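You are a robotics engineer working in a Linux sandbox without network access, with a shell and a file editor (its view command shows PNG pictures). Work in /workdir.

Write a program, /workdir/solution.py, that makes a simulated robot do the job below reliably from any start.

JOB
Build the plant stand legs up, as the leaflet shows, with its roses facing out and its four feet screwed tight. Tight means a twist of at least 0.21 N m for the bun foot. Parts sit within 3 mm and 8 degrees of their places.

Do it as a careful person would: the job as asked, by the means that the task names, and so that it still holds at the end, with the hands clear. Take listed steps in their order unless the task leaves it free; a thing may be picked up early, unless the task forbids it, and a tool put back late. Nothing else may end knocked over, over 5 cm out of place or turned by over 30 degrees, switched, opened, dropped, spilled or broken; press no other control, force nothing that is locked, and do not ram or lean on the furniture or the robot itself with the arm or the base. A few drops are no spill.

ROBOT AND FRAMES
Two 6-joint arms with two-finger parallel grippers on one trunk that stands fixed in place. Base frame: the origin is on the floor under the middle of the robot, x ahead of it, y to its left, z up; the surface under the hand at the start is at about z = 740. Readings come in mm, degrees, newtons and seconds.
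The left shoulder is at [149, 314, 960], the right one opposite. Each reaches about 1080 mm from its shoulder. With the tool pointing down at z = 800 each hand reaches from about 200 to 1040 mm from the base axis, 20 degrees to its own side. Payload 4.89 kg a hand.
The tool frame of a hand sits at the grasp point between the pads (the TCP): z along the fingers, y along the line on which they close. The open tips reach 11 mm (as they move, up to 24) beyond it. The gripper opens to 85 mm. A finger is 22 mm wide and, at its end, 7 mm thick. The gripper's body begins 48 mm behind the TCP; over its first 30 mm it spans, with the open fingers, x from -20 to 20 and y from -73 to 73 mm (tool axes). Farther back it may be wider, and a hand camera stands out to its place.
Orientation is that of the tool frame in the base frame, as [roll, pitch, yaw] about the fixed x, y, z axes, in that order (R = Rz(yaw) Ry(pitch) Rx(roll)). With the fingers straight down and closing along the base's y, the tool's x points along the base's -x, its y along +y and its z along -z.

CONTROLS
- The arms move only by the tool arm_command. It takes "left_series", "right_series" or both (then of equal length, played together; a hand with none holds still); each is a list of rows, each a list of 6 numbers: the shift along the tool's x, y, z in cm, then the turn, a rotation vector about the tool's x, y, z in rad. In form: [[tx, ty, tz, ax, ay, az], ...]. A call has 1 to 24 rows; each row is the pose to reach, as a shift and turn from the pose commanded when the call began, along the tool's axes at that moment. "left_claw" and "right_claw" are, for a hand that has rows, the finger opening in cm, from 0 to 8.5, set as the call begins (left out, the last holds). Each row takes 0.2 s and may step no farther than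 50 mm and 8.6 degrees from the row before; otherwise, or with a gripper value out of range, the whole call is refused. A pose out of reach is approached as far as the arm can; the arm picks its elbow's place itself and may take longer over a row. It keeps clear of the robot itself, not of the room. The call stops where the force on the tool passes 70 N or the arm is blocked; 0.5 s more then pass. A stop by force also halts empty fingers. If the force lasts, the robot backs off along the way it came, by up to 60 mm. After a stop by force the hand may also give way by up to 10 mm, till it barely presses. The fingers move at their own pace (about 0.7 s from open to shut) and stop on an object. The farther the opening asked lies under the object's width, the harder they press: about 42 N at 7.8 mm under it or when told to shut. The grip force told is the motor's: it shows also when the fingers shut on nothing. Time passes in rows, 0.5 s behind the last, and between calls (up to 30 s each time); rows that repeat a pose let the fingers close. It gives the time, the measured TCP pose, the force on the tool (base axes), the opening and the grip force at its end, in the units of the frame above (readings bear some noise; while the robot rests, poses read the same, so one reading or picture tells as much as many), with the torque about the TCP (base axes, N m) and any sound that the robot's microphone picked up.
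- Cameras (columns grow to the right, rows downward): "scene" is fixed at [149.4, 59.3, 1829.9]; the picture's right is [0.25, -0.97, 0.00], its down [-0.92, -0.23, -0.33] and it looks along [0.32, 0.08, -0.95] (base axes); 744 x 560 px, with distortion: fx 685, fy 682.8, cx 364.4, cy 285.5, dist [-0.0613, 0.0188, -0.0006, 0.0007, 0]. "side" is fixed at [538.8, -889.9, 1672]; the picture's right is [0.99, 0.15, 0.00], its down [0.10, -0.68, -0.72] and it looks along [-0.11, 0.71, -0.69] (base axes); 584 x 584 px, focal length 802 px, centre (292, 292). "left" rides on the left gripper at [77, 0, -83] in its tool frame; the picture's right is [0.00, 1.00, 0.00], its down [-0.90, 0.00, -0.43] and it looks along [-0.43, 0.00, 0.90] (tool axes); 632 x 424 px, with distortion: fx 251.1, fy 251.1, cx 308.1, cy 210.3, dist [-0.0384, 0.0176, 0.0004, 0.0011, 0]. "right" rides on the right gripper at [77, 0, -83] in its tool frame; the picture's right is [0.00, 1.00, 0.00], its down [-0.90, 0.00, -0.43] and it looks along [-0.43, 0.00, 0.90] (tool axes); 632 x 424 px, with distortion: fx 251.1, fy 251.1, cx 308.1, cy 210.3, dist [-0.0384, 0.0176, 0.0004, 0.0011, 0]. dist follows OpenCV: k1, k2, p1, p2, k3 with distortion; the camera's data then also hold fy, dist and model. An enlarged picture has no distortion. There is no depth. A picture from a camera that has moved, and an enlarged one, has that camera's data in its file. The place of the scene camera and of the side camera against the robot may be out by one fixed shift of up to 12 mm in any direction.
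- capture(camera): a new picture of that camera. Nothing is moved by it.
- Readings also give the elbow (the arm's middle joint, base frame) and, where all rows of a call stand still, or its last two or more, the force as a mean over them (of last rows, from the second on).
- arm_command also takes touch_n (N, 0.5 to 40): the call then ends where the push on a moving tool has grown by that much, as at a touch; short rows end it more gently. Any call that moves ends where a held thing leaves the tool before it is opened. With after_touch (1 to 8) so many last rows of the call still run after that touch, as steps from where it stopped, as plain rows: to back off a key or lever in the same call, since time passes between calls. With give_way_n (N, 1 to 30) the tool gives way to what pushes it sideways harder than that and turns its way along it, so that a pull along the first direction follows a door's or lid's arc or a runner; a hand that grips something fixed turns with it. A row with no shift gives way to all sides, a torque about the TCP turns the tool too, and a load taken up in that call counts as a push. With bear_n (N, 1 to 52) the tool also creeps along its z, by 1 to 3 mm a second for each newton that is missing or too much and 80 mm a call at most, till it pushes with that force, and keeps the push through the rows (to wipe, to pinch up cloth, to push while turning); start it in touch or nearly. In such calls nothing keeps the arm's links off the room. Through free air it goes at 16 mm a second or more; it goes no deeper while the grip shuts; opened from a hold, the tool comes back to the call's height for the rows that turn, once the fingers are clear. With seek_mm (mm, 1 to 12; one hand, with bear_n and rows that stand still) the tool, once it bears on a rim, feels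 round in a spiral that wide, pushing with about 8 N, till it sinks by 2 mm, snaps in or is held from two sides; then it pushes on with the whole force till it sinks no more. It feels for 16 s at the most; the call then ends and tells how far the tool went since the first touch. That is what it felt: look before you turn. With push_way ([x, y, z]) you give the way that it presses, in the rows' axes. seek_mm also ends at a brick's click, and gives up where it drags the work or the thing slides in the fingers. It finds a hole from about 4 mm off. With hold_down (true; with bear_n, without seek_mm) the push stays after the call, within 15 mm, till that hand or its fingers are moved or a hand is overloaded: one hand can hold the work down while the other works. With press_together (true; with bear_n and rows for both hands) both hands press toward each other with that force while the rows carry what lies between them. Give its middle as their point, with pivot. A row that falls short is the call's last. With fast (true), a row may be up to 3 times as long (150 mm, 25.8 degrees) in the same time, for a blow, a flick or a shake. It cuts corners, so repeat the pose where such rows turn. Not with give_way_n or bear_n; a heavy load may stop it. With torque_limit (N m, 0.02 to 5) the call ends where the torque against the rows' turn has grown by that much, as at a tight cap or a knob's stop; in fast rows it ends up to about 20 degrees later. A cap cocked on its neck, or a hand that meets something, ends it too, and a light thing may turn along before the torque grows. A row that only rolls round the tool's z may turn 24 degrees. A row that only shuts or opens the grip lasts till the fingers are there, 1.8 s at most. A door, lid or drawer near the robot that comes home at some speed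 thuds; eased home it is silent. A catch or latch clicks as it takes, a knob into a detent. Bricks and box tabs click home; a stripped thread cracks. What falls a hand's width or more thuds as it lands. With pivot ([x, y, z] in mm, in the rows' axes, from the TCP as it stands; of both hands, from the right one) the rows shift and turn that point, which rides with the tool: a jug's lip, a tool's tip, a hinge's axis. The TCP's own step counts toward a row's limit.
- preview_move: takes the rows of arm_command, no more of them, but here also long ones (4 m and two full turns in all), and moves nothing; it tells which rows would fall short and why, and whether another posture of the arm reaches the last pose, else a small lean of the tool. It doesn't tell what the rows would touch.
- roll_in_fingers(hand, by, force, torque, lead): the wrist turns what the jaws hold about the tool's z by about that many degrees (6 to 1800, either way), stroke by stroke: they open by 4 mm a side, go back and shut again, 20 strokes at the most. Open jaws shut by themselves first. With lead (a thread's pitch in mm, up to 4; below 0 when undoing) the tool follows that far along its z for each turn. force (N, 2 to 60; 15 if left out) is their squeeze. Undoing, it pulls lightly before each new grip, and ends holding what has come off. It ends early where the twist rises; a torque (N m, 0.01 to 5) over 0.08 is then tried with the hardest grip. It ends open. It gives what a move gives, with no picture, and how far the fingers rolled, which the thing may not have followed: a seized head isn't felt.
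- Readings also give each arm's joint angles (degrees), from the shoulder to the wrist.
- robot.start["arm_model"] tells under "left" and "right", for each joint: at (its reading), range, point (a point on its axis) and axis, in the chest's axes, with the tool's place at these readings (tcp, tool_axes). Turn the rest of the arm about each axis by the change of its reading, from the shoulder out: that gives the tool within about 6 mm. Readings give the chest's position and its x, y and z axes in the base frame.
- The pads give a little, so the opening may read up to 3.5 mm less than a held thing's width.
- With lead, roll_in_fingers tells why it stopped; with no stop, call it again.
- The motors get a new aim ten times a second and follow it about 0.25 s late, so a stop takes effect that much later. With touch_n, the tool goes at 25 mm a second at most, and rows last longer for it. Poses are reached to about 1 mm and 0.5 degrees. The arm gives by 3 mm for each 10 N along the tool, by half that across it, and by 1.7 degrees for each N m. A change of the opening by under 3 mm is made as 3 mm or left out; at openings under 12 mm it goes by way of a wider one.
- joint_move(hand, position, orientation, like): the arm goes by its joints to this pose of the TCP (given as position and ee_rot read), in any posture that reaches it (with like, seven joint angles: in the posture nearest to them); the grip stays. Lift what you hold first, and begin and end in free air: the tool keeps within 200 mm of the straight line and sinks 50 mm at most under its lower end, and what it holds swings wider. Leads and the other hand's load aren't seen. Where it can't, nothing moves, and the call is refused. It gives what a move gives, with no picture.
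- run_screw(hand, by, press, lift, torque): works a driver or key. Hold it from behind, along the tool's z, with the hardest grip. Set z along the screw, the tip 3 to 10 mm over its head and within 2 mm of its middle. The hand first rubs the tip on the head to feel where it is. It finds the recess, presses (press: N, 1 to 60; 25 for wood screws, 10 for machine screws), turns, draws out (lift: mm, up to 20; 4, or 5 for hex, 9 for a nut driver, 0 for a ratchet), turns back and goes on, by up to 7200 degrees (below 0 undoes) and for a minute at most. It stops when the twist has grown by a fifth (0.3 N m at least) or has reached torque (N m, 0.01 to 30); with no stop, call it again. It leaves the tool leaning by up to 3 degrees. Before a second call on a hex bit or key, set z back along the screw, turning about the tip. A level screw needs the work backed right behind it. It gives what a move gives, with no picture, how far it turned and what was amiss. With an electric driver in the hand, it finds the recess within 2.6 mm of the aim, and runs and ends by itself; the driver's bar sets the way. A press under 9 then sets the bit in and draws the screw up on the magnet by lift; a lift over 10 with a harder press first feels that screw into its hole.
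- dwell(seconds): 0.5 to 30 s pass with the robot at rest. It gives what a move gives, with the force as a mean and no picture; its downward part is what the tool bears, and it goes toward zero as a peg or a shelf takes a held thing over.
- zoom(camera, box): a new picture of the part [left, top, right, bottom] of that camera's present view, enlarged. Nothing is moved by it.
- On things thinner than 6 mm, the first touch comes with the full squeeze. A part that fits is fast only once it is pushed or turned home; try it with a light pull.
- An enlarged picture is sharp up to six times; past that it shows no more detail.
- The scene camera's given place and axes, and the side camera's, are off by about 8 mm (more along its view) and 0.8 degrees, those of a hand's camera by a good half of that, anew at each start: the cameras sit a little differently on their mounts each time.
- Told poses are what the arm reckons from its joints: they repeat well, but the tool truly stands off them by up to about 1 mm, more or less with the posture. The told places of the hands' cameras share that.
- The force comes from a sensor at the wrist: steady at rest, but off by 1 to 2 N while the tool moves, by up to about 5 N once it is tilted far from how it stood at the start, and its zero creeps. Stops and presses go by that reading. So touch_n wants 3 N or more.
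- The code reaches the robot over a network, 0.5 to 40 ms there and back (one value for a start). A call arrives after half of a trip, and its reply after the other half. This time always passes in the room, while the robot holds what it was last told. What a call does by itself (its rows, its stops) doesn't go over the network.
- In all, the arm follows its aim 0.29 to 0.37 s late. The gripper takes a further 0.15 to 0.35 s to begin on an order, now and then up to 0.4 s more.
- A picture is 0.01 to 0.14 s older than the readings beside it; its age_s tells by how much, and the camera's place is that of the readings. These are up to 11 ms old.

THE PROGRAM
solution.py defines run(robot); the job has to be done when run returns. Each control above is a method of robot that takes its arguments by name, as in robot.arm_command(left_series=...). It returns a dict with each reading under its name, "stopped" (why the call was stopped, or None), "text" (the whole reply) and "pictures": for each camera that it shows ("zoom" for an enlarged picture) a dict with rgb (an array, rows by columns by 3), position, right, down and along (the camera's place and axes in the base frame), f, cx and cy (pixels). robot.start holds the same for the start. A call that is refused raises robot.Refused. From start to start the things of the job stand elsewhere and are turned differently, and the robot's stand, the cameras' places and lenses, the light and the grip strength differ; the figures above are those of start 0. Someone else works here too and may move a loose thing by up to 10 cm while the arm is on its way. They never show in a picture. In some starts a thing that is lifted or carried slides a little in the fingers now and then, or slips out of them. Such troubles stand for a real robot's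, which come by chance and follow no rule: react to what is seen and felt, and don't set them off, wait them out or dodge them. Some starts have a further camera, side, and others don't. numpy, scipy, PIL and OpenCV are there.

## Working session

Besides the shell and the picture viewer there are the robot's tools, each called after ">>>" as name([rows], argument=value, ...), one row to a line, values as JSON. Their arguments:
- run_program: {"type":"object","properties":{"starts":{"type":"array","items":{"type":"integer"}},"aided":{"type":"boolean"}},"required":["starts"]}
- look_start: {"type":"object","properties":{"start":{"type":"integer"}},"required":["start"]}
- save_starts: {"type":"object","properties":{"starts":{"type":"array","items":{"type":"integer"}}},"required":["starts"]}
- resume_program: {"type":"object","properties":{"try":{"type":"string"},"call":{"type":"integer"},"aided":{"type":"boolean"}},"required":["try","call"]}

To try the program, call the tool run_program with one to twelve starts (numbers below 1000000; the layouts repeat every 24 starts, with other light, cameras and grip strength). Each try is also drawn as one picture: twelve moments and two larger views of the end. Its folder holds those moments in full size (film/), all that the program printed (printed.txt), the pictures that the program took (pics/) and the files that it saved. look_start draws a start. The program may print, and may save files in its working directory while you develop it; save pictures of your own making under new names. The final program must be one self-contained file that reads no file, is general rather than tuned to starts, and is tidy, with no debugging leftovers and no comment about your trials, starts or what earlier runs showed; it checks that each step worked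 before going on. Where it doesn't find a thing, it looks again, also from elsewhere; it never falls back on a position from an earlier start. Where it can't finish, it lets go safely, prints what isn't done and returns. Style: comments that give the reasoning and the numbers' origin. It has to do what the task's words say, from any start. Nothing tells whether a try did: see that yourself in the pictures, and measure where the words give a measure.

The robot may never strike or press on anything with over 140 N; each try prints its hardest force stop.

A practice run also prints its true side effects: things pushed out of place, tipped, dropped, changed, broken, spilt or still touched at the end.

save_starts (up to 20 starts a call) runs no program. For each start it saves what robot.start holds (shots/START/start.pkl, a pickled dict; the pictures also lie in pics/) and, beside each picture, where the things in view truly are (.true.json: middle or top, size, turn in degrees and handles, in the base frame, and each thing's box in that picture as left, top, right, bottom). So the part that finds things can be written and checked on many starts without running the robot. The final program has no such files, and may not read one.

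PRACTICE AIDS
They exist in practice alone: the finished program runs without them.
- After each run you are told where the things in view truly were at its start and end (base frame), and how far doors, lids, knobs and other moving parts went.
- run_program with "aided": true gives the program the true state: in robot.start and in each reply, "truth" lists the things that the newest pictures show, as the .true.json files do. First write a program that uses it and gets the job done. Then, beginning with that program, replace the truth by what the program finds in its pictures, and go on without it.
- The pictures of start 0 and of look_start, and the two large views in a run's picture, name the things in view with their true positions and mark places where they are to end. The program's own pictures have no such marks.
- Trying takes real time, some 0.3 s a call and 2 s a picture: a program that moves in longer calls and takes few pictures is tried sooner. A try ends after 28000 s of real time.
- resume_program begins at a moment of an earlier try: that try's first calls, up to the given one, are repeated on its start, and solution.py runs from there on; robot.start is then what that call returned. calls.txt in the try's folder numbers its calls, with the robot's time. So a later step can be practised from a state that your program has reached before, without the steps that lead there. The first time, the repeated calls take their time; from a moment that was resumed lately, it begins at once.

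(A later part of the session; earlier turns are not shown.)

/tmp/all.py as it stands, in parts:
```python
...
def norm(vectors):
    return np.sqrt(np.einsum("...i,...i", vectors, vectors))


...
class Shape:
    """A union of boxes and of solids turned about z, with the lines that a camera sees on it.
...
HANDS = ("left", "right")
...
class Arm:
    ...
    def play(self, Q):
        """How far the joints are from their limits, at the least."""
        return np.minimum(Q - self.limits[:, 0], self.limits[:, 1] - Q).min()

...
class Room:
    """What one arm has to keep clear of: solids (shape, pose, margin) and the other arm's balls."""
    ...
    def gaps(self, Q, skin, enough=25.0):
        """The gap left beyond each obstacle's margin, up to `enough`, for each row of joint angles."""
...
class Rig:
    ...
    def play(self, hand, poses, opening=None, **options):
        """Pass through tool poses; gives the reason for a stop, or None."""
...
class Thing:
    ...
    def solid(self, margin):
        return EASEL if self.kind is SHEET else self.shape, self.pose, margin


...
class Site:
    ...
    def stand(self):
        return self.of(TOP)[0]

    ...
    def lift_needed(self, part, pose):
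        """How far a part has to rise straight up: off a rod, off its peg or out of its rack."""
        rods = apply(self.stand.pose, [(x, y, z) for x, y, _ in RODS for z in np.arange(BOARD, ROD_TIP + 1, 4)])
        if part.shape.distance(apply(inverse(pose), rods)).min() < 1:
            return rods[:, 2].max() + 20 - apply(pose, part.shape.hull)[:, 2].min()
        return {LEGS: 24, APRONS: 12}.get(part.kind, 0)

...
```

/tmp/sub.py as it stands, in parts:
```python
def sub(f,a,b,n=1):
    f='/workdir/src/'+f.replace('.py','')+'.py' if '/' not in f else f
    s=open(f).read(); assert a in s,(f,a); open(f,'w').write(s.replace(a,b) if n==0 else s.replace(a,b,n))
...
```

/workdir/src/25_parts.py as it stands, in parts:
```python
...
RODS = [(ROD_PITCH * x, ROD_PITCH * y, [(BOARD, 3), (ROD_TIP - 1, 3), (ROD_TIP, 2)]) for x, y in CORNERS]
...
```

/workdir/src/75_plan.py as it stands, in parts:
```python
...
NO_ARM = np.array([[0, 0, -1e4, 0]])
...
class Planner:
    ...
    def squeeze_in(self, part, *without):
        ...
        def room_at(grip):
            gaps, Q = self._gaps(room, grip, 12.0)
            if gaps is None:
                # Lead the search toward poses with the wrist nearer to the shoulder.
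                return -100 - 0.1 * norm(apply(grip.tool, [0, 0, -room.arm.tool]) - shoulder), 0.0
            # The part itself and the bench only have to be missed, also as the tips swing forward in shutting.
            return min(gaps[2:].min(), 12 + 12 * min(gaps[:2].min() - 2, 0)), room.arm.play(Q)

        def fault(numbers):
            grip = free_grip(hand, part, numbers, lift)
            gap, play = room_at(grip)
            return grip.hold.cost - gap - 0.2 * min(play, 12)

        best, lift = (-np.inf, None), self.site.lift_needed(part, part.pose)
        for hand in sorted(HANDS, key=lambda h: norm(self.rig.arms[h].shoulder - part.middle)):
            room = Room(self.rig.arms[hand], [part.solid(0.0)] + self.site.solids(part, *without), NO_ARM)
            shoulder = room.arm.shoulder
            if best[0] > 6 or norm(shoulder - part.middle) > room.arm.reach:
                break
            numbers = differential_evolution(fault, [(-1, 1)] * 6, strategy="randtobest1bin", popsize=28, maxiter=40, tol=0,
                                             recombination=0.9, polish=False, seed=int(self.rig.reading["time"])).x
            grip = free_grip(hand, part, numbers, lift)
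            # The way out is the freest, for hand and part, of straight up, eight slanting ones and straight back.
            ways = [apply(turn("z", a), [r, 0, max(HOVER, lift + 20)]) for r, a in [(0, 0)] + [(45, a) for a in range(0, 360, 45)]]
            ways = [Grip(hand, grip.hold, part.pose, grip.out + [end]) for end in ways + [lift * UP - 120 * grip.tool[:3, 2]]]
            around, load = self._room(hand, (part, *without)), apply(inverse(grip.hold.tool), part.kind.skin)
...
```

```bash
cd /workdir; cat src/70_site.py src/20_shapes.py; cat /tmp/s110.py; cat /tmp/hinj.py
```

```text
# ---------------------------------------------------------------- what is known of the work place

class Load:
    """A part in a hand: its pose in the tool's frame, the hold it was taken with, and the pose it rested in."""

    def __init__(self, part, hold, seated):
        self.part, self.hold, self.origin = part, hold, part.pose
        self.seated = self.taken = seated

    def tool_for(self, pose):
        return pose @ inverse(self.seated)

    def slip(self):
        """How far the part has slid and tipped since it was gripped."""
        return apart(inverse(self.taken) @ PADS, inverse(self.seated) @ PADS)


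class Site:
    """The bench and the things on it, as last seen."""

    def __init__(self, bench, loads):
        self.bench, self.loads, self.things = bench, loads, []
        self.clutter = [(UNKNOWN, bench, 10.0)]
        # Until the scene camera is calibrated, its shift and turn can put the walls this far off.
        self.doubt = 30.0
        # The cells of the bench that the pictures of the last survey showed.
        self.seen = None
        # Whether parts have been found since it was last checked that all will stay within reach.
        self.changed = True
        # Things that were not there when a hand came for them.
        self.refuted = []
        # Where the parts that are missing were last known to be.
        self.lost_at = []
        # The (hand, hold, seat) of each try in which a part didn't go on.
        self.mishaps = []

    @property
    def stand(self):
        return self.of(TOP)[0]

    def of(self, kind):
        return [t for t in self.things if t.kind is kind]

    def loose(self, *kinds):
        return [t for t in self.things if t.kind in kinds and t.seat is None and t not in self.carried()]

    def carried(self):
        return [load.part for load in self.loads.values()]

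    def built_in(self):
        return [t for t in self.things if t.seat is not None]

    def missing(self):
        return {kind: kind.count - len(self.of(kind)) for kind in (PEGS, RACKS) + PARTS}

    def wanted(self):
        return [kind for kind in PARTS if self.missing()[kind]]

    def astray(self):
        """Loose parts that lie on the stand, or lean on something."""
        return [t for t in self.loose(*PARTS) if t.askew or self.on_stand(t.middle)]

    def refute(self, part):
        """Have a part looked for anew, and believe in it at this place only if it shows clearly."""
        part.lost = True
        self.refuted.append(part)

    def forget_lost(self):
        self.lost_at += [t.middle for t in self.things if t.lost]
        self.things = [t for t in self.things if not t.lost]

    def solids(self, *without):
        """Everything that the arms keep clear of, each with a margin for how well its place is known."""
        solids = [(BENCH, self.bench, 1.0), (WALLS, self.bench, 1.0 + self.doubt), (BEYOND, self.bench, 5.0), (TRUNK, LEVEL, 10.0)]
        for thing in self.things:
            if thing not in without and thing not in self.carried():
                solids.append(thing.solid(1.5 if thing.kind is TOP or thing.seat is not None else 2.5))
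        return solids + self.clutter

    def neighbours(self, part):
        return tuple(sorted((t for t in self.loose(*PARTS) if t is not part), key=lambda t: norm(t.middle - part.middle)))

    def on_stand(self, point):
        return np.abs(apply(inverse(self.stand.pose), point)[:2]).max() < 100

    def lift_needed(self, part, pose):
        """How far a part has to rise straight up: off a rod, off its peg or out of its rack."""
        rods = apply(self.stand.pose, [(x, y, z) for x, y, _ in RODS for z in np.arange(BOARD, ROD_TIP + 1, 4)])
        if part.shape.distance(apply(inverse(pose), rods)).min() < 1:
            return rods[:, 2].max() + 20 - apply(pose, part.shape.hull)[:, 2].min()
        return {LEGS: 24, APRONS: 12}.get(part.kind, 0)

    def screens(self, thing):
        return screens(self.things, thing.middle, thing)

    def move_stand(self, T):
        self.stand.pose = T
        for part in self.built_in():
            part.pose = T @ part.place

    def stands_still(self, view, thing):
        """Whether a view shows a thing where it was last seen; None where it shows too little of it."""
        others = self.screens(thing)
        points = apply(thing.pose, thing.shape.hull)
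        if view.pixel(thing.middle) > 1.5 or np.mean(view.clear(points) & in_sight(view.eye, points, others)) < 0.6:
            return None
        return fit([view], thing.shape, thing.pose, spreads([2, 2, 1], [0.3, 0.3, 2]), 3, others)[1] > 0.8 * thing.kind.least

    def take_in(self, view, tumbled):
        """Forget the things that have left their places, and find the missing ones; gives the view laid flat."""
        top, self.changed = TopView(view, self.bench), True
        if not self.of(SHEET):
            self.things.append(find_leaflet(top))
        for thing in self.loose(PEGS, RACKS, *PARTS):
            if self.stands_still(view, thing) is False:
                self.things.remove(thing)
        for thing in self.things:
            if thing not in self.carried():
                top.blank(thing)
        find_things(top, (PEGS, RACKS), self.things, self.missing())
        find_things(top, PARTS, self.things, self.missing(), tumbled, self.refuted)
        return top

    def take_in_askew(self, tops, centre):
        """Find the missing parts that several views of one place show, however they lie."""
        for kind in self.wanted():
            thing = find_askew(tops, kind, centre, self.things)
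            if thing:
                thing.askew = True
                self.things.append(thing)
                for top in tops:
                    top.blank(thing)

    def free_spots(self, part):
        """Frames on the bare bench with the room round them, the roomiest near the stand first."""
        cells = grid(np.arange(40, BENCH_DEPTH - 40, 15.0), np.arange(-KIT_WIDTH + 40, -40, 15.0)).reshape(-1, 3)
        index = np.int32((cells[:, :2] - TopView.ORIGIN) / TopView.CELL)
        cells = cells[self.seen[index[:, 0], index[:, 1]]]
        points = apply(self.bench, cells) + [0, 0, 4]
        # What rolls off the front edge is lost for good, so that edge counts as nearer than it is.
        room = np.minimum.reduce([0.6 * cells[:, 0]] + [shape.distance(apply(inverse(T), points))
                                                        for shape, T, _ in self.solids(part) if shape is not BENCH])
        merit = np.minimum(room, part.shape.radius + 55) - 0.06 * norm(points - self.stand.pose[:3, 3])
        spots = []
        for k in np.argsort(-merit):
            if room[k] > 32 and all(norm(points[k, :2] - T[:2, 3]) > 50 for T in spots):
                spots.append(self.bench @ shift(*cells[k]))
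        return spots

    def has_room(self, part, T):
        """Whether a part at this pose is well on the bench and clear of everything else."""
        points = apply(T, part.kind.skin)
        return apply(inverse(self.bench), points)[:, 0].min() > 15 and all(
            shape.distance(apply(inverse(U), points)).min() > 14 for shape, U, _ in self.solids(part) if shape is not BENCH)

# ---------------------------------------------------------------- shapes

UP = np.array([0.0, 0.0, 1.0])


def box(x0, x1, y0, y1, z0, z1):
    return np.array([[x0, y0, z0], [x1, y1, z1]], float)


def corners(bounds):
    return np.array(list(itertools.product(*np.transpose(bounds))))


def line_marks(a, b, facing, step):
    """Points, tangents and the surface's normal along a line drawn on a surface."""
    a, b = np.array(a, float), np.array(b, float)
    n = max(4, int(norm(b - a) / step))
    points = a + np.outer((np.arange(n) + 0.5) / n, b - a)
    return np.c_[points, np.tile(unit(b - a), (n, 1)), np.tile(facing, (n, 1))]


def ring_marks(x, y, z, radius, facing, n=20):
    t = np.arange(n) * 2 * np.pi / n
    c, s, o = np.cos(t), np.sin(t), np.zeros(n)
    return np.c_[x + radius * c, y + radius * s, o + z, -s, c, o, o, o, o + facing]


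class Shape:
    """A union of boxes and of solids turned about z, with the lines that a camera sees on it.

    A turned solid is (x, y, profile), the profile a list of (z, radius) from the bottom up.
    `hidden` boxes block the view and the way, but their edges are too vague to be fitted.
    """

    def __init__(self, boxes=(), turned=(), marks=(), hidden=(), step=3.0, bevel=0.5):
        self.boxes = np.array(list(boxes) + list(hidden)).reshape(-1, 2, 3)
        self.turned = [(np.array([x, y]), np.array(profile, float)) for x, y, profile in turned]
        self.marks = np.vstack(list(marks) + [np.zeros((0, 9))])
        self.bevel = bevel
        # Points whose convex hulls make up the shape.
        self.pieces = [corners(b) for b in self.boxes]
        self.pieces += [np.vstack([ring_marks(*xy, z, r, 1, 12)[:, :3] for z, r in profile]) for xy, profile in self.turned]
        self.hull = np.vstack(self.pieces)
        self.bounds = np.array([self.hull.min(0), self.hull.max(0)])
        self.middle = self.bounds.mean(0)
        self.radius = norm(self.bounds[1] - self.middle)
        self.creases = self._find_creases(boxes, step)
        self.flanks, self.rims, self.grooves = self._find_flanks(step), self._find_rims(step, 1), self._find_rims(step, -1)

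    def distance(self, points):
        """Signed distance of points from the shape; measured radially on the turned solids."""
        out = np.full(points.shape[:-1], 1e6)
        for low, high in self.boxes:
            d = np.maximum(low - points, points - high)
            out = np.minimum(out, norm(np.maximum(d, 0)) + np.minimum(largest(d), 0))
        for xy, profile in self.turned:
            z = points[..., 2]
            dr = norm(points[..., :2] - xy) - np.interp(z, *profile.T)
            dz = np.maximum(profile[0, 0] - z, z - profile[-1, 0])
            out = np.minimum(out, np.hypot(np.maximum(dr, 0), np.maximum(dz, 0)) + np.minimum(np.maximum(dr, dz), 0))
        return out

    def skin(self, step):
        """Points spread over the surface."""
        points = []
        for low, high in self.boxes:
            ticks = [np.linspace(a, b, int(np.ceil((b - a) / step)) + 1) for a, b in zip(low, high)]
            points.append(np.stack(np.meshgrid(*ticks), -1).reshape(-1, 3))
        for xy, profile in self.turned:
            heights = np.linspace(profile[0, 0], profile[-1, 0], int(np.ptp(profile[:, 0]) / step) + 2)
            ends = [(z, inner) for z, r in profile[[0, -1]] for inner in np.arange(r - step, 0, -step)]
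            for z, r in ends + list(zip(heights, np.interp(heights, *profile.T))):
                points.append(ring_marks(*xy, z, r, 1, int(2 * np.pi * r / step) + 3)[:, :3])
        points = np.vstack(points)
        return points[self.distance(points) > -0.5]

    def _find_creases(self, boxes, step):
        """Points on the boxes' edges that are outer edges of the union: point, tangent, both normals."""
        rows = [np.zeros((0, 12))]
        for b, axis, i, j in itertools.product(boxes, range(3), (0, 1), (0, 1)):
            u, v = (axis + 1) % 3, (axis + 2) % 3
            ends = np.zeros((2, 3))
            ends[:, axis], ends[:, u], ends[:, v] = b[:, axis] + [0.7, -0.7], b[i, u], b[j, v]
            n1, n2 = np.eye(3)[u] * (2 * i - 1), np.eye(3)[v] * (2 * j - 1)
            line = line_marks(*ends, n1, step)
            free = [self.distance(line[:, :3] + 0.2 * (s * n1 + t * n2)) > 0 for s, t in ((1, 1), (1, -1), (-1, 1))]
            rows.append(np.c_[line, np.tile(n2, (len(line), 1))][np.all(free, 0)])
        rows = np.vstack(rows)
        return rows[np.sort(np.unique(np.round(rows[:, :3] / (0.3 * step)), axis=0, return_index=True)[1])]

    def _find_flanks(self, step):
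        """Points along the turned profiles: axis x and y, z, radius, and the normal's r and z parts."""
        rows = [np.zeros((0, 6))]
        for xy, profile in self.turned:
            for a, b in zip(profile[:-1], profile[1:]):
                n = max(1, int(norm(b - a) / step))
                dz, dr = unit(b - a)
                points = a + np.outer((np.arange(n) + 0.5) / n, b - a)
                rows.append(np.c_[np.tile(xy, (n, 1)), points, np.tile([dz, -dr], (n, 1))])
        return np.vstack(rows)

    def _find_rims(self, step, sign):
        """Points round the outer (sign 1) or inner (-1) corners of the turned profiles: point, tangent, both normals."""
        rows = [np.zeros((0, 12))]
        for xy, profile in self.turned:
            slopes = unit(np.diff(np.vstack([[profile[0, 0], 0], profile, [profile[-1, 0], 0]]), axis=0))
            for (z, r), below, above in zip(profile, slopes, slopes[1:]):
                if sign * (below[1] - above[1]) > 0:
                    ring = ring_marks(*xy, z, r, 1, int(2 * np.pi * r / step) + 6)
                    radial = np.cross(ring[:, 3:6], UP)
                    rows.append(np.c_[ring[:, :6], *(dz * radial - dr * UP for dz, dr in (below, above))])
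        return np.vstack(rows)

    def lines(self, eye):
        """Points and tangents of the creases, outlines and marks that face an eye (in the shape's frame)."""
        marks = self.marks[np.sum(unit(eye - self.marks[:, :3]) * self.marks[:, 6:], 1) > 0.15]
        p, tangent, n1, n2 = np.split(self.creases, 4, 1)
        ray = unit(eye - p)
        f1, f2 = np.sum(ray * n1, 1, keepdims=True), np.sum(ray * n2, 1, keepdims=True)
        # A rounded edge shows at its middle when both faces are seen, else where the ray grazes it.
        out = np.where(f1 * f2 > 0, unit(n1 + n2), unit(np.abs(f2) * n1 + np.abs(f1) * n2))
        seen = np.maximum(f1, f2)[:, 0] > 0.05
        found = [marks[:, :6], np.c_[p + self.bevel * (out - n1 - n2), tangent][seen]]
        p, tangent, n1, n2 = np.split(self.grooves, 4, 1)
        found.append(self.grooves[np.minimum(np.sum((eye - p) * n1, 1), np.sum((eye - p) * n2, 1)) > 0, :6])
        # On a turned solid the outline runs where the surface turns away from the eye.
        p, tangent, n1, n2 = np.split(self.rims, 4, 1)
        outline = [self.rims[np.sum((eye - p) * n1, 1) * np.sum((eye - p) * n2, 1) < 0, :6]]
        xy, z, r, nr, nz = self.flanks[:, :2], *self.flanks[:, 2:].T
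        offset = eye[:2] - xy
        cos = (nr * r - nz * (eye[2] - z)) / np.maximum(nr * norm(offset), 1e-9)
        for sign in (1, -1):
            t = np.arctan2(offset[:, 1], offset[:, 0]) + sign * np.arccos(np.clip(cos, -1, 1))
            radial = np.c_[np.cos(t), np.sin(t)]
            p = np.c_[xy + r[:, None] * radial, z]
            outline.append(np.c_[p, unit(np.cross(np.c_[nr[:, None] * radial, nz], eye - p))][np.abs(cos) < 1])
        outline = np.vstack(outline)
        if not len(self.boxes):
            # A bead hardly shows against the same part's paint behind it.
            beyond = outline[:, None, :3] + unit(outline[:, None, :3] - eye) * np.arange(4, 90, 4.0)[:, None]
            outline = outline[self.distance(beyond).min(1) > -0.4]
        found.append(outline)
        found = np.vstack(found)
        return found[:, :3], found[:, 3:]

import sys; sys.path.insert(0,'/workdir/dev'); sys.path.insert(0,'/tmp')
from lib import *
for n,m in ((408,403),(424,419)):
    b=state('045_start110/',n); site,rig=b.site,b.rig; T=rig.pose('left')
    tips=apply(inverse(T)@site.stand.pose,[(x,y,ROD_TIP) for x,y,_ in RODS])
    p=site.astray()[0]
    print(n,'tool',T[:3,3],T[:3,2],'open',rig.opening('left'),'force',rig.force('left'),rig.reading['left_torque'],'\ntips',tips[np.argsort(norm(tips))[:2]].tolist().__repr__()[:200],'\napron',apply(inverse(T),p.middle),(inverse(T)@p.pose)[:3,0])
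    for t in tips[np.argsort(norm(tips))[:2]]: print(t.round(1),norm(hand_skin(24)-t).min())
    room=Room(rig.arms['left'],site.solids(),NO_ARM); print(room.gaps(rig.joints('left')[None],hand_skin(24),12.).round(1))
_sb=Builder.sight_built; _cnt={}
def _inj(self,hand,part,fresh=False):
    r=_sb(self,hand,part,fresh)
    if fresh:
        _cnt[part.kind]=_cnt.get(part.kind,0)+1
        if _cnt[part.kind] in ((1,3) if part.kind is RAILS else (3,)):
            part.seat,part.lost=None,True; raise Trouble('injected '+part.kind.name)
    return r
Builder.sight_built=_inj
_sl=Builder.steps_left
Builder.steps_left=lambda s:(x for x in _sl(s) if x[0] is not FEET)
b.build(); b.stand_down()
```

```bash
cd /workdir; cat src/80_crew.py; grep -n "^def \|^class " src/65_survey.py src/30_vision.py; sed -n '/^def right_way_round/,/^def /p;/^def examine/,/^def /p;/^def find_askew/,/^def /p' src/65_survey.py src/30_vision.py
```

```text
# ---------------------------------------------------------------- getting about and looking

def other_hand(hand):
    return HANDS[hand == "left"]


class Crew:
    """Moves the two arms round the site and keeps the picture of it up to date."""

    def __init__(self, robot):
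        self.rig = Rig(robot)
        self.site = Site(find_bench(self.rig.lenses["scene"]), self.rig.loads)
        eye, arms = self.rig.lenses["scene"].eye, self.rig.arms
        self.rests = {hand: rest_poses(arms[hand], arms[other_hand(hand)], self.site.bench, eye) for hand in HANDS}
        self.parked = {hand: False for hand in HANDS}

    def _room(self, hand, other_arm):
        return Room(self.rig.arms[hand], self.site.solids(), other_arm)

    def _skin(self, hand, opening):
        skin = hand_skin(round(max(opening or 0, self.rig.opening(hand)) / 4) * 4)
        if hand in self.site.loads:
            # Leave room for the part to slide down in the fingers on the way.
            load = self.site.loads[hand]
            points = apply(load.seated, load.part.kind.skin)
            skin = np.vstack([skin, points, points - 15 * self.rig.pose(hand)[2, :3]])
        return skin

    def look(self, camera, T=None, bounds=None, border=8.0):
        """A new picture: the whole view, or enlarged round a box at pose T."""
        return self.rig.look(camera, None if T is None else apply(T, corners(bounds + [[-border], [border]])))

    def park(self, hand, keep_off=NO_ARM):
        """Take an arm to its best resting pose, of those that leave most room to these balls."""
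        room, skin = self._room(hand, self.rig.balls(other_hand(hand))), self._skin(hand, None)
        free = [(T, q) for T, q in self.rests[hand] if room.gaps(q[None], skin).min() >= 8]
        free.sort(key=lambda rest: -min(ball_gap(room.arm.place(rest[1])[1][:, 6::2], keep_off)[0] // 25, 4))
        for thorough, (T, q) in itertools.chain(((False, rest) for rest in free[:16]), ((True, rest) for rest in free[:2])):
            way = room.route(self.rig.joints(hand), q, skin, thorough)
            if way:
                if apart(T, self.rig.pose(hand))[0] > 5:
                    self.rig.follow(hand, way, T)
                self.parked[hand] = True
                return
        raise Trouble(f"the {hand} arm finds no way to a resting pose")

    def travel(self, hand, goal, opening=None, below=0.0):
        """Take a hand to a pose; the other arm makes way, also for a descent by `below` from there."""
        def gap_to(balls):
            return ball_gap(rig.balls(other)[None], balls.reshape(-1, 4))[0]

        rig, other, arm, skin = self.rig, other_hand(hand), self.rig.arms[hand], self._skin(hand, opening)
        if not self.parked[other]:
            self.park(other)
        q, lowest = arm.solve(goal), arm.solve(raised(goal, -below))
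        way = q is not None and self._room(hand, NO_ARM).route(rig.joints(hand), q, skin)
        if way:
            marks = way + [q if lowest is None else lowest]
            swept = arm.place(np.vstack([np.linspace(a, b, 7) for a, b in zip(marks, marks[1:])]), skin)[1][:, 6:]
            if gap_to(swept) < 50:
                self.park(other, swept[:, ::2].reshape(-1, 4))
            if gap_to(swept) < 30:
                way = gap_to(swept[-7:]) > 20 and self._room(hand, rig.balls(other)).route(rig.joints(hand), q, skin)
        if not way:
            raise Trouble(f"the {hand} arm finds no way")
        self.parked[hand] = False
        rig.follow(hand, way, goal, opening)

    def viewpoints(self, hand, point, distances, leans):
        """Tool poses, free and in reach, from which the hand's camera looks at a point."""
        room, skin = self._room(hand, NO_ARM), hand_skin(85)
        poses = []
        for distance, lean, side in itertools.product(distances, leans, range(0, 360, 30)):
            T = hand_pose((0, 0, 0), side, lean)
            T = shift(*point - apply(T @ self.rig.seats[hand], [0, 0, distance])) @ T
            q = room.arm.solve(T)
            if q is not None and abs(q[5]) < 130 and room.gaps(q[None], skin).min() > 15:
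                poses.append(T)
        return poses

    def views_round(self, hand, poses, count, T, bounds):
        """Pictures of a box at pose T, from some of these tool poses that differ as much as possible."""
        chosen = sorted(poses, key=lambda U: apart(U, self.rig.pose(hand))[1])[:1]
        while len(chosen) < min(count, len(poses)):
            chosen.append(max(poses, key=lambda U: min(apart(U, V)[1] + apart(U, V)[0] / 20 for V in chosen)))
        for tool in sorted(chosen, key=lambda U: self.rig.arms[hand].solve(U)[5]):
            self.travel(hand, tool, 85)
            yield self.look(hand, T, bounds, 35)

    def _views_of_stand(self, hand):
        middle = self.site.stand.pose[:3, 3] + [0, 0, 60]
        poses = self.viewpoints(hand, middle, (330,), (-15, 0, 20))
        if len(poses) < 6:
            poses += self.viewpoints(hand, middle, (330, 420, 520), (10, 30))
        return self.views_round(hand, poses, 4, self.site.stand.pose, STAND.bounds)

    def calibrate(self):
        """Find the top, and with it how the three cameras truly sit."""
        rig, site = self.rig, self.site
        for hand in HANDS[::-1]:
            self.park(hand)
        whole = rig.look("scene")
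        site.bench = find_bench(whole)
        site.clutter = [(UNKNOWN, site.bench, 10.0)]
        site.things = [find_top(whole, site.bench)]
        if site.stand.support < TOP.least:
            raise Trouble("the stand's top is not to be seen")
        views = [self.look("scene", site.stand.pose, STAND.bounds, 20)]
        views += [view for hand in HANDS for view in self._views_of_stand(hand)]
        height = TABLE_HEIGHT
        # The second round starts from the first one's mounts, and so takes in views that were fitted amiss.
        for reaches, least in (((32, 10, 4), 0.7), ((6,), 0.55)):
            seen = {}
            for view in views:
                T, view.slack = site.stand.pose, np.eye(4)
                for reach in reaches:
                    T, support = fit([view], STAND, T, spreads([15, 15, 8 if view is views[0] else 4], [0.5, 0.5, 1.5]), reach)
                if support > least:
                    seen[view] = T
            by_hand = [T for view, T in seen.items() if view.camera in HANDS]
            if len(by_hand) < 2:
                raise Trouble("the hands' cameras don't find the stand's top")
            # Start from one common pose of the top; what a view disagrees by goes over into its camera's mount.
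            things = [[STAND, shift(*np.mean(by_hand, 0)[:2, 3], height) @ turn("z", heading(by_hand[0][:3, 0]))]]
            for view, T in seen.items():
                view.slack = inverse(view.pose) @ things[0][1] @ inverse(T) @ view.pose
            doubts = {view.camera: spreads([4 if view.camera in HANDS else 12] * 3, [0.6] * 3) for view in seen}
            height = adjust_mounts(list(seen), things, rig.mounts, doubts, height)
            site.stand.pose = things[0][1]
        bench = raised(find_bench(whole), height - TABLE_HEIGHT)
        site.bench = fit([whole], BENCH, bench, lying_freedom(3, 0.3), 4, frame=bench @ shift(300, -400))[0]
        site.doubt = 0.0

    def find_stand_again(self, view):
        """Follow the stand if it has been moved."""
        site = self.site
        before = site.stand.pose
        for start in (lambda: before, lambda: find_top(view, site.bench).pose):
            T = start()
            yaw = heading(before[:3, 0])
            site.move_stand(shift(*T[:2, 3], before[2, 3]) @ turn("z", yaw + wrap(heading(T[:3, 0]) - yaw, 90)))
            T, support = fit([view], STAND, site.stand.pose, lying_freedom(5, 3), 8, site.screens(site.stand))
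            if support > TOP.least:
                site.move_stand(T)
                return
        site.move_stand(before)

    def survey(self, tumbled):
        """Look over the bench from above, and with the hands' cameras where something is still missing."""
        site = self.site
        for hand in HANDS:
            self.park(hand)
        view = self.rig.mosaic(np.vstack([kit_area(site.bench), kit_area(site.bench, z=100)]))
        self.find_stand_again(view)
        top = site.take_in(view, tumbled)
        site.seen, site.clutter = top.seen, find_clutter(top)
        if site.wanted():
            # A missing part may stand anywhere, so keep over the height of a leg, and higher over the stand.
            site.clutter += [(Shape(hidden=[box(0, BENCH_DEPTH, -KIT_WIDTH, 0, 0, LEG_HEIGHT + 10)]), site.bench, 5.0),
                             (Shape(hidden=[box(-110, 110, -110, 110, 0, ROD_TIP + 35)]), site.stand.pose, 5.0)]
            try:
                self.search(top)
            finally:
                for part in site.loose(*PARTS):
                    top.blank(part)
                site.clutter = find_clutter(top)
        if not site.wanted():
            site.lost_at.clear()

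    def inspect(self, point, count):
        """Views of a place on the bench from several sides, laid flat, till no part is missing any more."""
        site = self.site
        options = {hand: self.viewpoints(hand, point + 30 * UP, (330, 420), (0, 18) if count > 1 else (-15, 0)) for hand in HANDS}
        hand = max(HANDS, key=lambda h: len(options[h]) - 4 * self.parked[h])
        tops = []
        for view in self.views_round(hand, options[hand], count, shift(*point), box(-130, 130, -130, 130, 0, 60)):
            tops.append(site.take_in(view, True))
            site.seen |= tops[-1].seen
            if not site.wanted():
                break
        return tops

    def search(self, overhead):
        """Look for missing parts with the hands' cameras: near where they were lost, then all over, hidden places first."""
        site = self.site
        cells = grid(np.array([120.0, 300.0, 480.0]), np.arange(-880.0, 0, 190)).reshape(-1, 3)
        unseen = cv2.blur(np.float32(~site.seen), (130, 130))[tuple(np.int32((cells[:, :2] - TopView.ORIGIN) / TopView.CELL).T)]
        unvisited = list(apply(site.bench, cells[np.argsort(-np.round(unseen, 1), kind="stable")]))
        suspects, checked = [], []
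        for start in site.lost_at[::-1]:
            near = [p for p in overhead.suspects(site.wanted()) + [site.stand.pose[:3, 3]] if norm((p - start)[:2]) < 350]
            suspects += sorted(near, key=lambda p: norm(p - start)) + [np.r_[start[:2], site.bench[2, 3]]]
        while site.wanted() and (suspects or unvisited):
            if not suspects:
                suspects = [p for top in self.inspect(unvisited.pop(0), 1) for p in top.suspects(site.wanted())]
                continue
            point = suspects.pop(0)
            if len(checked) < 8 and all(norm(point - p) > 60 for p in checked):
                checked.append(point)
                tops = self.inspect(point, 4)
                if len(tops) > 1:
                    site.take_in_askew([overhead] + tops, point)
src/65_survey.py:5:class Kind:
src/65_survey.py:32:class Thing:
src/65_survey.py:50:def turns(step):
src/65_survey.py:54:def spun(tilts, *angles):
src/65_survey.py:77:class TopView:
src/65_survey.py:192:def yaws_for(kind, period):
src/65_survey.py:197:def lying_freedom(mm, degrees):
src/65_survey.py:202:def find_things(top, kinds, known, wanted, tumbled=False, refuted=()):
src/65_survey.py:238:def overlap(a, b):
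src/65_survey.py:245:def confirm(view, kind, frame, tilts, known):
src/65_survey.py:259:def examine(view, kind, T, freedom, reach, others):
src/65_survey.py:268:def likely_poses(tops, kind, centre, solids):
src/65_survey.py:300:def find_askew(tops, kind, centre, known):
src/65_survey.py:318:def refit_held(views, shape, T, others, mm, degrees, reach):
src/65_survey.py:323:def find_held(view, shape, T, others, drops, tips):
src/65_survey.py:350:def screens(things, point, *without):
src/65_survey.py:355:def right_way_round(view, kind, T, others):
src/65_survey.py:371:def rose_sign(view, T, others):
src/65_survey.py:383:def shows_notch(view, T, others):
src/65_survey.py:398:def find_top(view, bench):
src/65_survey.py:409:def find_leaflet(top):
src/65_survey.py:423:def find_clutter(top):
src/30_vision.py:4:class View:
src/30_vision.py:71:def in_sight(eye, points, solids):
src/30_vision.py:97:class Edges:
src/30_vision.py:166:def spreads(mm, degrees):
src/30_vision.py:170:def fit(views, shape, T, freedom, reach, others=(), frame=None):
src/30_vision.py:200:def _best_jump(edge_sets, frame, freedom, reach):
src/30_vision.py:225:def adjust_mounts(views, things, mounts, doubts, table):
def examine(view, kind, T, freedom, reach, others):
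    """Fit a loose thing to its edges, and again if it then proves to be turned the other way round."""
    T, support = fit([view], kind.shape, T, freedom, reach, others)
    turned = right_way_round(view, kind, T, others)
    if apart(T, turned)[1] > 1:
        T, support = fit([view], kind.shape, turned, freedom, 2.5, others)
    return Thing(kind, T, support)


def likely_poses(tops, kind, centre, solids):
def find_askew(tops, kind, centre, known):
    """A part that lies on, in or against other things, from several views; or None."""
    views, others = [top.view for top in tops if top.view.camera in HANDS], screens(known, centre)
    solids = [thing.solid(0.0) for thing in known] + [(BENCH, tops[0].bench, 0.0)]
    found, starts = [], likely_poses(tops, kind, centre, solids)[:20]
    if kind is RAILS:
        # The paint shows how a rail points, but not how it is rolled.
        starts = [T @ shift(*RAIL.middle) @ turn("x", roll - heading(T[2, :0:-1])) @ shift(*-RAIL.middle)
                  for T in starts[:4] for roll in range(0, 360, 45)]
    for T in starts:
        for reach in (10, 4):
            T, support = fit(views, kind.shape, T, spreads([reach / 2] * 3, [reach] * 3), reach, others)
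        found.append(Thing(kind, T, support))
    # The paint has already spoken for these poses, so the edges have less to prove.
    found = [thing for thing in found if thing.support > kind.least - 0.1 and not any(overlap(thing, other) for other in known)]
    return max(found, key=lambda thing: thing.support, default=None)


def refit_held(views, shape, T, others, mm, degrees, reach):
def right_way_round(view, kind, T, others):
    """A part's outline hardly tells where its slots, its rose or its notch are; look at those alone."""
    if kind is BLOCKS and T[2, 2] > 0.7:
        poses = [T @ turn("z", a) for a in (0, 90, 180, 270)]
        return poses[np.argmax([Edges(view, SLOT_RIMS, U, 1.2, others).support() + 0.12 * (U is poses[0]) for U in poses])]
    if kind is APRONS and abs(T[2, 0]) < 0.7:
        # Face down, an apron lies on its rose, which is 4 mm thick.
        poses = [T, T @ shift(y=-4 * (abs(T[2, 1]) > 0.7)) @ turn("z", 180)]
        return poses[np.argmax([rose_sign(view, U, others) for U in poses])]
    if kind is RAILS and abs(T[2, 2]) > 0.7:
        upright = T if T[2, 2] > 0 else T @ RAIL_FLIP
        notched = shows_notch(view, upright, others)
        return T if notched is None else upright if notched else upright @ RAIL_FLIP
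    return T


def rose_sign(view, T, others):
```

```bash
cd /workdir; cat src/25_parts.py; sed -n '/^class Kind/,/^def /p' src/65_survey.py | head -120; cat dev/build.py; cat dev/lib.py | head -60
```

```text
# ---------------------------------------------------------------- the kit
# Sizes were measured in calibrated hand-camera pictures. Each frame has its origin in the middle of
# the underside, as the part stands in the finished piece.

ROD_PITCH = 72.0        # the rods stand this far from the top's middle, along both of its sides
BOARD, ROD_TIP = 16.0, 175.0
BLOCK_HEIGHT, APRON_HEIGHT, LEG_HEIGHT, RAIL_HEIGHT, FOOT_HEIGHT = 40.0, 39.0, 95.0, 12.0, 27.0
RAIL_HOLE = ROD_PITCH * 2 ** 0.5
CORNERS = [(-1, -1), (1, -1), (1, 1), (-1, 1)]

RODS = [(ROD_PITCH * x, ROD_PITCH * y, [(BOARD, 3), (ROD_TIP - 1, 3), (ROD_TIP, 2)]) for x, y in CORNERS]

STAND = Shape(
    boxes=[box(-100, 100, -100, 100, 0, BOARD)], turned=RODS,
    marks=[line_marks((90 * a[0], 90 * a[1], BOARD), (90 * b[0], 90 * b[1], BOARD), UP, 4)
           for a, b in zip(CORNERS, CORNERS[1:] + CORNERS[:1])]
    + [ring_marks(ROD_PITCH * x, ROD_PITCH * y, ROD_TIP, 2, 1, 10) for x, y in CORNERS],
    step=7, bevel=1.5)

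# All of the stand but the bare pine of its face.
STAND_RIM = Shape(turned=RODS, hidden=[
    np.sort(apply(turn("z", a), box(-100, 100, 90, 100, 0, BOARD)), 0) for a in (0, 90, 180, 270)])

TIPS = Shape(
    turned=[(ROD_PITCH * x, ROD_PITCH * y, [(ROD_TIP - 40, 3), (ROD_TIP - 1, 3), (ROD_TIP, 2)]) for x, y in CORNERS],
    marks=[ring_marks(ROD_PITCH * x, ROD_PITCH * y, ROD_TIP, 2, 1, 12) for x, y in CORNERS], step=1.5)

# The slots, 7.2 wide and 6 deep, open toward +x and +y.
BLOCK = Shape(
    boxes=[box(-16, 10, -16, 10, 0, 40), box(10, 16, -16, -3.6, 0, 40),
           box(-16, -3.6, 10, 16, 0, 40), box(3.6, 16, 3.6, 16, 0, 40)],
    marks=[ring_marks(0, 0, BLOCK_HEIGHT, 3.8, 1), ring_marks(0, 0, 0, 3.8, -1)], step=2)
SLOT_RIMS = Shape(hidden=BLOCK.boxes, marks=[
    line_marks((*a[::order], BLOCK_HEIGHT), (*b[::order], BLOCK_HEIGHT), UP, 0.8) for order in (1, -1)
    for a, b in (((10, -3), (10, 3)), ((11, -3.6), (15, -3.6)), ((11, 3.6), (15, 3.6)))])

# The rose and two rows of beads stand out on the side toward -y, where they blur the long edges.
APRON = Shape(
    boxes=[box(-55, 55, -6, 6, 0, APRON_HEIGHT), box(-60, 60, -3.1, 3.1, 0, APRON_HEIGHT)],
    hidden=[box(-53, 53, -8, -5, 0, 7), box(-53, 53, -8, -5, 32, APRON_HEIGHT), box(-30, 30, -10, -5, 11, 28)],
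    marks=[line_marks((x, -2.5, z), (x, 2.5, z), facing * UP, 1) for x in (-54.5, 54.5) for z, facing in ((APRON_HEIGHT, 1), (0, -1))],
    step=2.5, bevel=0.8)
APRON_BODY = Shape(hidden=APRON.boxes[:1])

LEG = Shape(
    turned=[(0, 0, [(0, 13.6), (1.3, 15), (5.5, 15), (7, 14), (9, 15), (11.8, 15.4), (14.6, 15), (17.3, 13.8), (20, 15),
                    (23, 15.4), (26, 14.8), (29, 13), (36, 14.3), (55, 13.3), (74, 11.7), (77, 10.8), (79.5, 12.4),
                    (82, 12.9), (84.5, 12.4), (87, 11), (93.7, 11), (95, 9.8)])],
    marks=[ring_marks(0, 0, LEG_HEIGHT, 3.9, 1), ring_marks(0, 0, 0, 3.9, -1)])

# The notch, half as deep as the rail, is on top.
RAIL = Shape(
    boxes=[box(-114, -10.3, -10, 10, 0, 12), box(10.3, 114, -10, 10, 0, 12), box(-10.3, 10.3, -10, 10, 0, 5.8)],
    marks=[ring_marks(side * RAIL_HOLE, 0, z, 3.8, facing)
           for side in (1, -1) for z, facing in ((RAIL_HEIGHT, 1), (0, -1))], step=4)

CROSS = Shape(boxes=[box(-114, 114, -10, 10, 0, 12), box(-10, 10, -114, 114, 0, 12)], step=4)

# The ring on top is the rim of the brown felt pad.
FOOT = Shape(
    turned=[(0, 0, [(0, 9.8), (3, 12.5), (8, 15.7), (17.5, 16.1), (21, 15.2), (24, 13.1), (26.5, 9.4)])],
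    marks=[ring_marks(0, 0, 26.5, 8.1, 1, 30), ring_marks(0, 0, 0, 3.5, -1)], step=2.5)

# The two holders that the kit comes on: a board with pegs for legs, a rack with stops for aprons.
PEG_BOARD = Shape(boxes=[box(-60, 60, -60, 60, 0, 9)], step=5,
                  hidden=[box(-3, 3, -3, 3, 9, 31) + [36 * x, 36 * y, 0] for x, y in CORNERS])
RACK = Shape(boxes=[box(-128.2, 128.2, -40, 40, 0, 6)], step=5,
             hidden=[box(-3, 3, -5, 5, 6, 16) + [x + 13 * side, 34 * y, 0] for x in (-105, -35, 35, 105) for side, y in CORNERS])

# An A3 sheet on a board; its frame has x along the lower edge and y up the sheet. It leans 30 degrees back.
LEAFLET = Shape(boxes=[box(-210.5, 210.5, 0, 301, -3, 0)], step=8)
LEAFLET_SLOPE = 60.0
EASEL = Shape(hidden=[box(-210.5, 210.5, 0, 301, -170, 0)])

class Kind:
    """A kind of thing: its shape and paint, how many there are, and the ways in which it can rest.

    A rest is (tilts, period): turns that give about the same outline, and after how many degrees
    about the vertical that outline repeats (0 for a round one). The first rest is the usual one.
    `least` is the share of its lines that a picture has to show for the thing to count as found.
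    """

    def __init__(self, name, shape, paint, count, rests, least=0.5):
        self.name, self.shape, self.paint, self.count, self.least = name, shape, paint, count, least
        self.skin = shape.skin(6)
        self.rests = [([self.resting(T) for T in tilts], period) for tilts, period in rests]

    def resting(self, tilt):
        """The pose, tilted so, that puts the middle over the origin and the lowest point at its height."""
        x, y, _ = apply(tilt, self.shape.middle * [0, 0, 1])
        return shift(-x, -y, -apply(tilt, self.shape.hull)[:, 2].min()) @ tilt

    def nearest_rest(self, pose):
        """The rest that it would most nearly fall into from a pose."""
        return max((T @ S for tilts, _ in self.rests for T in tilts for S in SAME[self]), key=lambda T: T[2, :3] @ pose[2, :3])

    def rests_from(self, pose):
        """How to set it down from a pose, the better ways first: as usual, as it would fall, or just as it is."""
        return self.rests[0][0] + [self.nearest_rest(pose), self.resting(pose)]


class Thing:
    def __init__(self, kind, pose, support=1.0):
        self.kind, self.shape, self.pose, self.support = kind, kind.shape, pose, support
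        # Once the thing is built in: where it belongs and where it was seen, in the stand's frame.
        self.seat = self.place = None
        # How often it has been gripped, and the (hand, hold) of each try that went amiss.
        self.times_gripped, self.mishaps = 0, []
        # Whether it has fallen since it was last seen, and whether it was found leaning on something.
        self.lost = self.askew = False

    @property
    def middle(self):
        return apply(self.pose, self.shape.middle)

    def solid(self, margin):
        return EASEL if self.kind is SHEET else self.shape, self.pose, margin


def turns(step):
"""build.py            tidy file
build.py t [hook.py]         with trace; the hook runs at import
build.py t RUN N [hook.py]   resume from state N of that run"""
import sys,glob,os,base64,zlib
files=sorted(glob.glob('/workdir/src/*.py'))
s=''.join(open(f).read() for f in files)
a=sys.argv[1:]
if a:
    st=hook=extra=''
    if len(a)==2: extra=open(a[1]).read()
    if len(a)>2:
        f=glob.glob(f'/workdir/runs/{a[1]}*/state{int(a[2]):04d}.pkl')[0]; print(f)
        st=base64.b64encode(zlib.compress(open(f,'rb').read())).decode()
    if len(a)>3: hook=open(a[3]).read()
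    s+='\n\n'+open('/workdir/dev/state.py').read()+open('/workdir/dev/trace.py').read()+f'_RESUME={st!r}\n_HOOK={hook!r}\n'+extra
open('/workdir/solution.py','w').write(s); compile(s,'solution.py','exec'); print(len(s.splitlines()),'lines')
import glob,os,sys,pickle,time,json
def source(upto='99'):
    return ''.join(open(f).read() for f in sorted(glob.glob('/workdir/src/*.py')) if os.path.basename(f)[:2]<=upto)
exec(compile(source(),'all','exec'))
open('/tmp/all.py','w').write(source())
from PIL import Image, ImageDraw
def overlay(view,items,scale=1,others=()):
    im=Image.fromarray(np.clip(view.rgb,0,255).astype(np.uint8)); im=im.resize((int(im.width*scale),int(im.height*scale)),Image.BICUBIC); d=ImageDraw.Draw(im)
    for shape,T in items:
        e=Edges(view,shape,T,1.2,others); off,cl=e.nearest(0.4)
        ok=(np.abs(off)<np.maximum(.55,.8*e.pixel))&(cl>0)
        for (u,v),o in zip((view.project(e.points)+.5)*scale,ok): d.ellipse([u-1,v-1,u+.5,v+.5],fill=(0,200,0) if o else (255,0,0))
    return im
def mont(ims,cols,path='/workdir/pics/m.png',labels=None):
    w=max(i.width for i in ims); h=max(i.height for i in ims)
    M=Image.new('RGB',(w*cols,h*((len(ims)+cols-1)//cols)))
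    for k,i in enumerate(ims):
        if labels: ImageDraw.Draw(i).text((3,3),str(labels[k]),fill=(255,0,0))
        M.paste(i,((k%cols)*w,(k//cols)*h))
    M.save(path)
def plane(view,T,ra,rb,s,grid=10,ax=(0,1)):
    A,B=np.meshgrid(np.arange(ra[0],ra[1],1/s)+.5/s,np.arange(rb[0],rb[1],1/s)+.5/s); X=np.zeros(A.shape+(3,)); X[...,ax[0]]=A; X[...,ax[1]]=B
    im=Image.fromarray(np.clip(view.colours(apply(T,X)),0,255).astype(np.uint8)); d=ImageDraw.Draw(im,'RGBA')
    for x in np.arange(np.ceil(ra[0]/grid)*grid,ra[1],grid):
        d.line([((x-ra[0])*s,0),((x-ra[0])*s,im.height)],fill=(255,0,0,70)); d.text(((x-ra[0])*s+1,1),'%g'%x,fill=(255,0,0))
    for y in np.arange(np.ceil(rb[0]/grid)*grid,rb[1],grid):
        d.line([(0,(y-rb[0])*s),(im.width,(y-rb[0])*s)],fill=(255,0,0,70)); d.text((1,(y-rb[0])*s+1),'%g'%y,fill=(255,0,0))
    return im
np.set_printoptions(suppress=True,precision=2,linewidth=160)
from scipy.spatial import cKDTree
def dimfit(groups,make,P,free,poses,mounts,cams=(),spreadseq=(1.0,.7,.5,.4,.3,.3,.3),zfree=.3,others=(),tilt=1e-6):
    """groups: list of (views sharing one slack, [pose index...]); make(**P)->Shape"""
    P=dict(P); nv=len(groups); cams=list(cams)
    iD=0; iC=len(free); iV=iC+6*len(cams); iT=iV+6*nv; N=iT+6*len(poses)
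    doubt=np.r_[[2.]*len(free),np.tile(spreads([5]*3,[1]*3),len(cams)),np.tile(spreads([.2]*3,[.03]*3),nv),np.tile(spreads([20,20,zfree],[tilt,tilt,20]),len(poses))]
    total=np.zeros(N)
    for sp in spreadseq:
        S=make(**P); Sd=[make(**{**P,k:P[k]+.01}) for k in free]
        H=np.diag(doubt**-2); g=-total/doubt**2; res=[]
        for gi,(vs,idx) in enumerate(groups):
            for v in vs:
                for j in idx:
                    T=poses[j]; e=Edges(v,S,T,2.5*sp,others)
                    if not len(e.points): continue
                    o,w=e.equations(sp); J=np.zeros((len(o),N)); eye=apply(inverse(T),v.eye)
                    for k,s in enumerate(Sd):
                        q=apply(T,s.lines(eye)[0]); d,i=cKDTree(q).query(e.points); J[:,k]=np.where(d<.05,np.sum((q[i]-e.points)*e.across,1)/.01,0)
                    J[:,iV+6*gi:iV+6*gi+6]=-e.slopes(v.pose)
                    if v.camera in cams: k=iC+6*cams.index(v.camera); J[:,k:k+6]=-e.slopes(v.pose)
                    J[:,iT+6*j:iT+6*j+6]=e.slopes(shift(*T[:3,3]))
                    H+=J.T@(J*w[:,None]); g+=J.T@(o*w); res+=list(o[w>1])
        st=np.linalg.solve(H,g); total+=st
        for k,n in enumerate(free): P[n]+=st[k]
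        for k,c in enumerate(cams): mounts[c]=mounts[c]@from_twist(st[iC+6*k:iC+6*k+6])
        for gi,(vs,idx) in enumerate(groups):
            for v in vs: v.slack=v.slack@from_twist(st[iV+6*gi:iV+6*gi+6])
        for j in range(len(poses)):
            F=shift(*poses[j][:3,3]); poses[j]=F@from_twist(st[iT+6*j:iT+6*j+6])@inverse(F)@poses[j]
    sd=np.sqrt(np.diag(np.linalg.inv(H)))
    print({k:'%.2f+-%.2f'%(P[k],sd[i]) for i,k in enumerate(free)},'rms %.3f'%np.std(res),len(res))
```

```bash
cd /workdir; cp -r src bak/src_045; cat /tmp/sub.py; cat > /tmp/e1.py <<'EOF'
import sys; sys.path.insert(0,'/tmp')
from sub import *
sub('25_parts.py','''TIPS = Shape(
''','''BARE_RODS = Shape(turned=RODS)
TIPS = Shape(
''')
sub('75_plan.py','''            # The part itself and the bench only have to be missed, also as the tips swing forward in shutting.
            return min(gaps[2:].min(), 12 + 12 * min(gaps[:2].min() - 2, 0)), room.arm.play(Q)
''','''            # The part, the rods and the bench have no margin to use up; the tips also swing forward in shutting.
            return min(gaps[3:].min(), 12 + 12 * min(gaps[:3].min() - 2, 0)), room.arm.play(Q)
''')
sub('75_plan.py','''        best, lift = (-np.inf, None), self.site.lift_needed(part, part.pose)
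        for hand in sorted(HANDS, key=lambda h: norm(self.rig.arms[h].shoulder - part.middle)):
            room = Room(self.rig.arms[hand], [part.solid(0.0)] + self.site.solids(part, *without), NO_ARM)
''','''        best, lift = (-np.inf, None), self.site.lift_needed(part, part.pose)
        solids = [part.solid(0.0), (BARE_RODS, self.site.stand.pose, 1.0)] + self.site.solids(part, *without)
        for hand in sorted(HANDS, key=lambda h: norm(self.rig.arms[h].shoulder - part.middle)):
            room = Room(self.rig.arms[hand], solids, NO_ARM)
''')
EOF
python3 /tmp/e1.py; grep -n "" runs/045_start110*/printed.txt | sed -n 1,200p | cut -c1-170 | grep -n -i "inject\|stopped\|state\|survey\|pick" | head -60
```

```text
def sub(f,a,b,n=1):
    f='/workdir/src/'+f.replace('.py','')+'.py' if '/' not in f else f
    s=open(f).read(); assert a in s,(f,a); open(f,'w').write(s.replace(a,b) if n==0 else s.replace(a,b,n))
def between(f,a,b,new):
    f='/workdir/src/'+f.replace('.py','')+'.py' if '/' not in f else f
    s=open(f).read(); i=s.index(a); j=s.index(b,i+1) if b else len(s); open(f,'w').write(s[:i]+new+s[j:])
```

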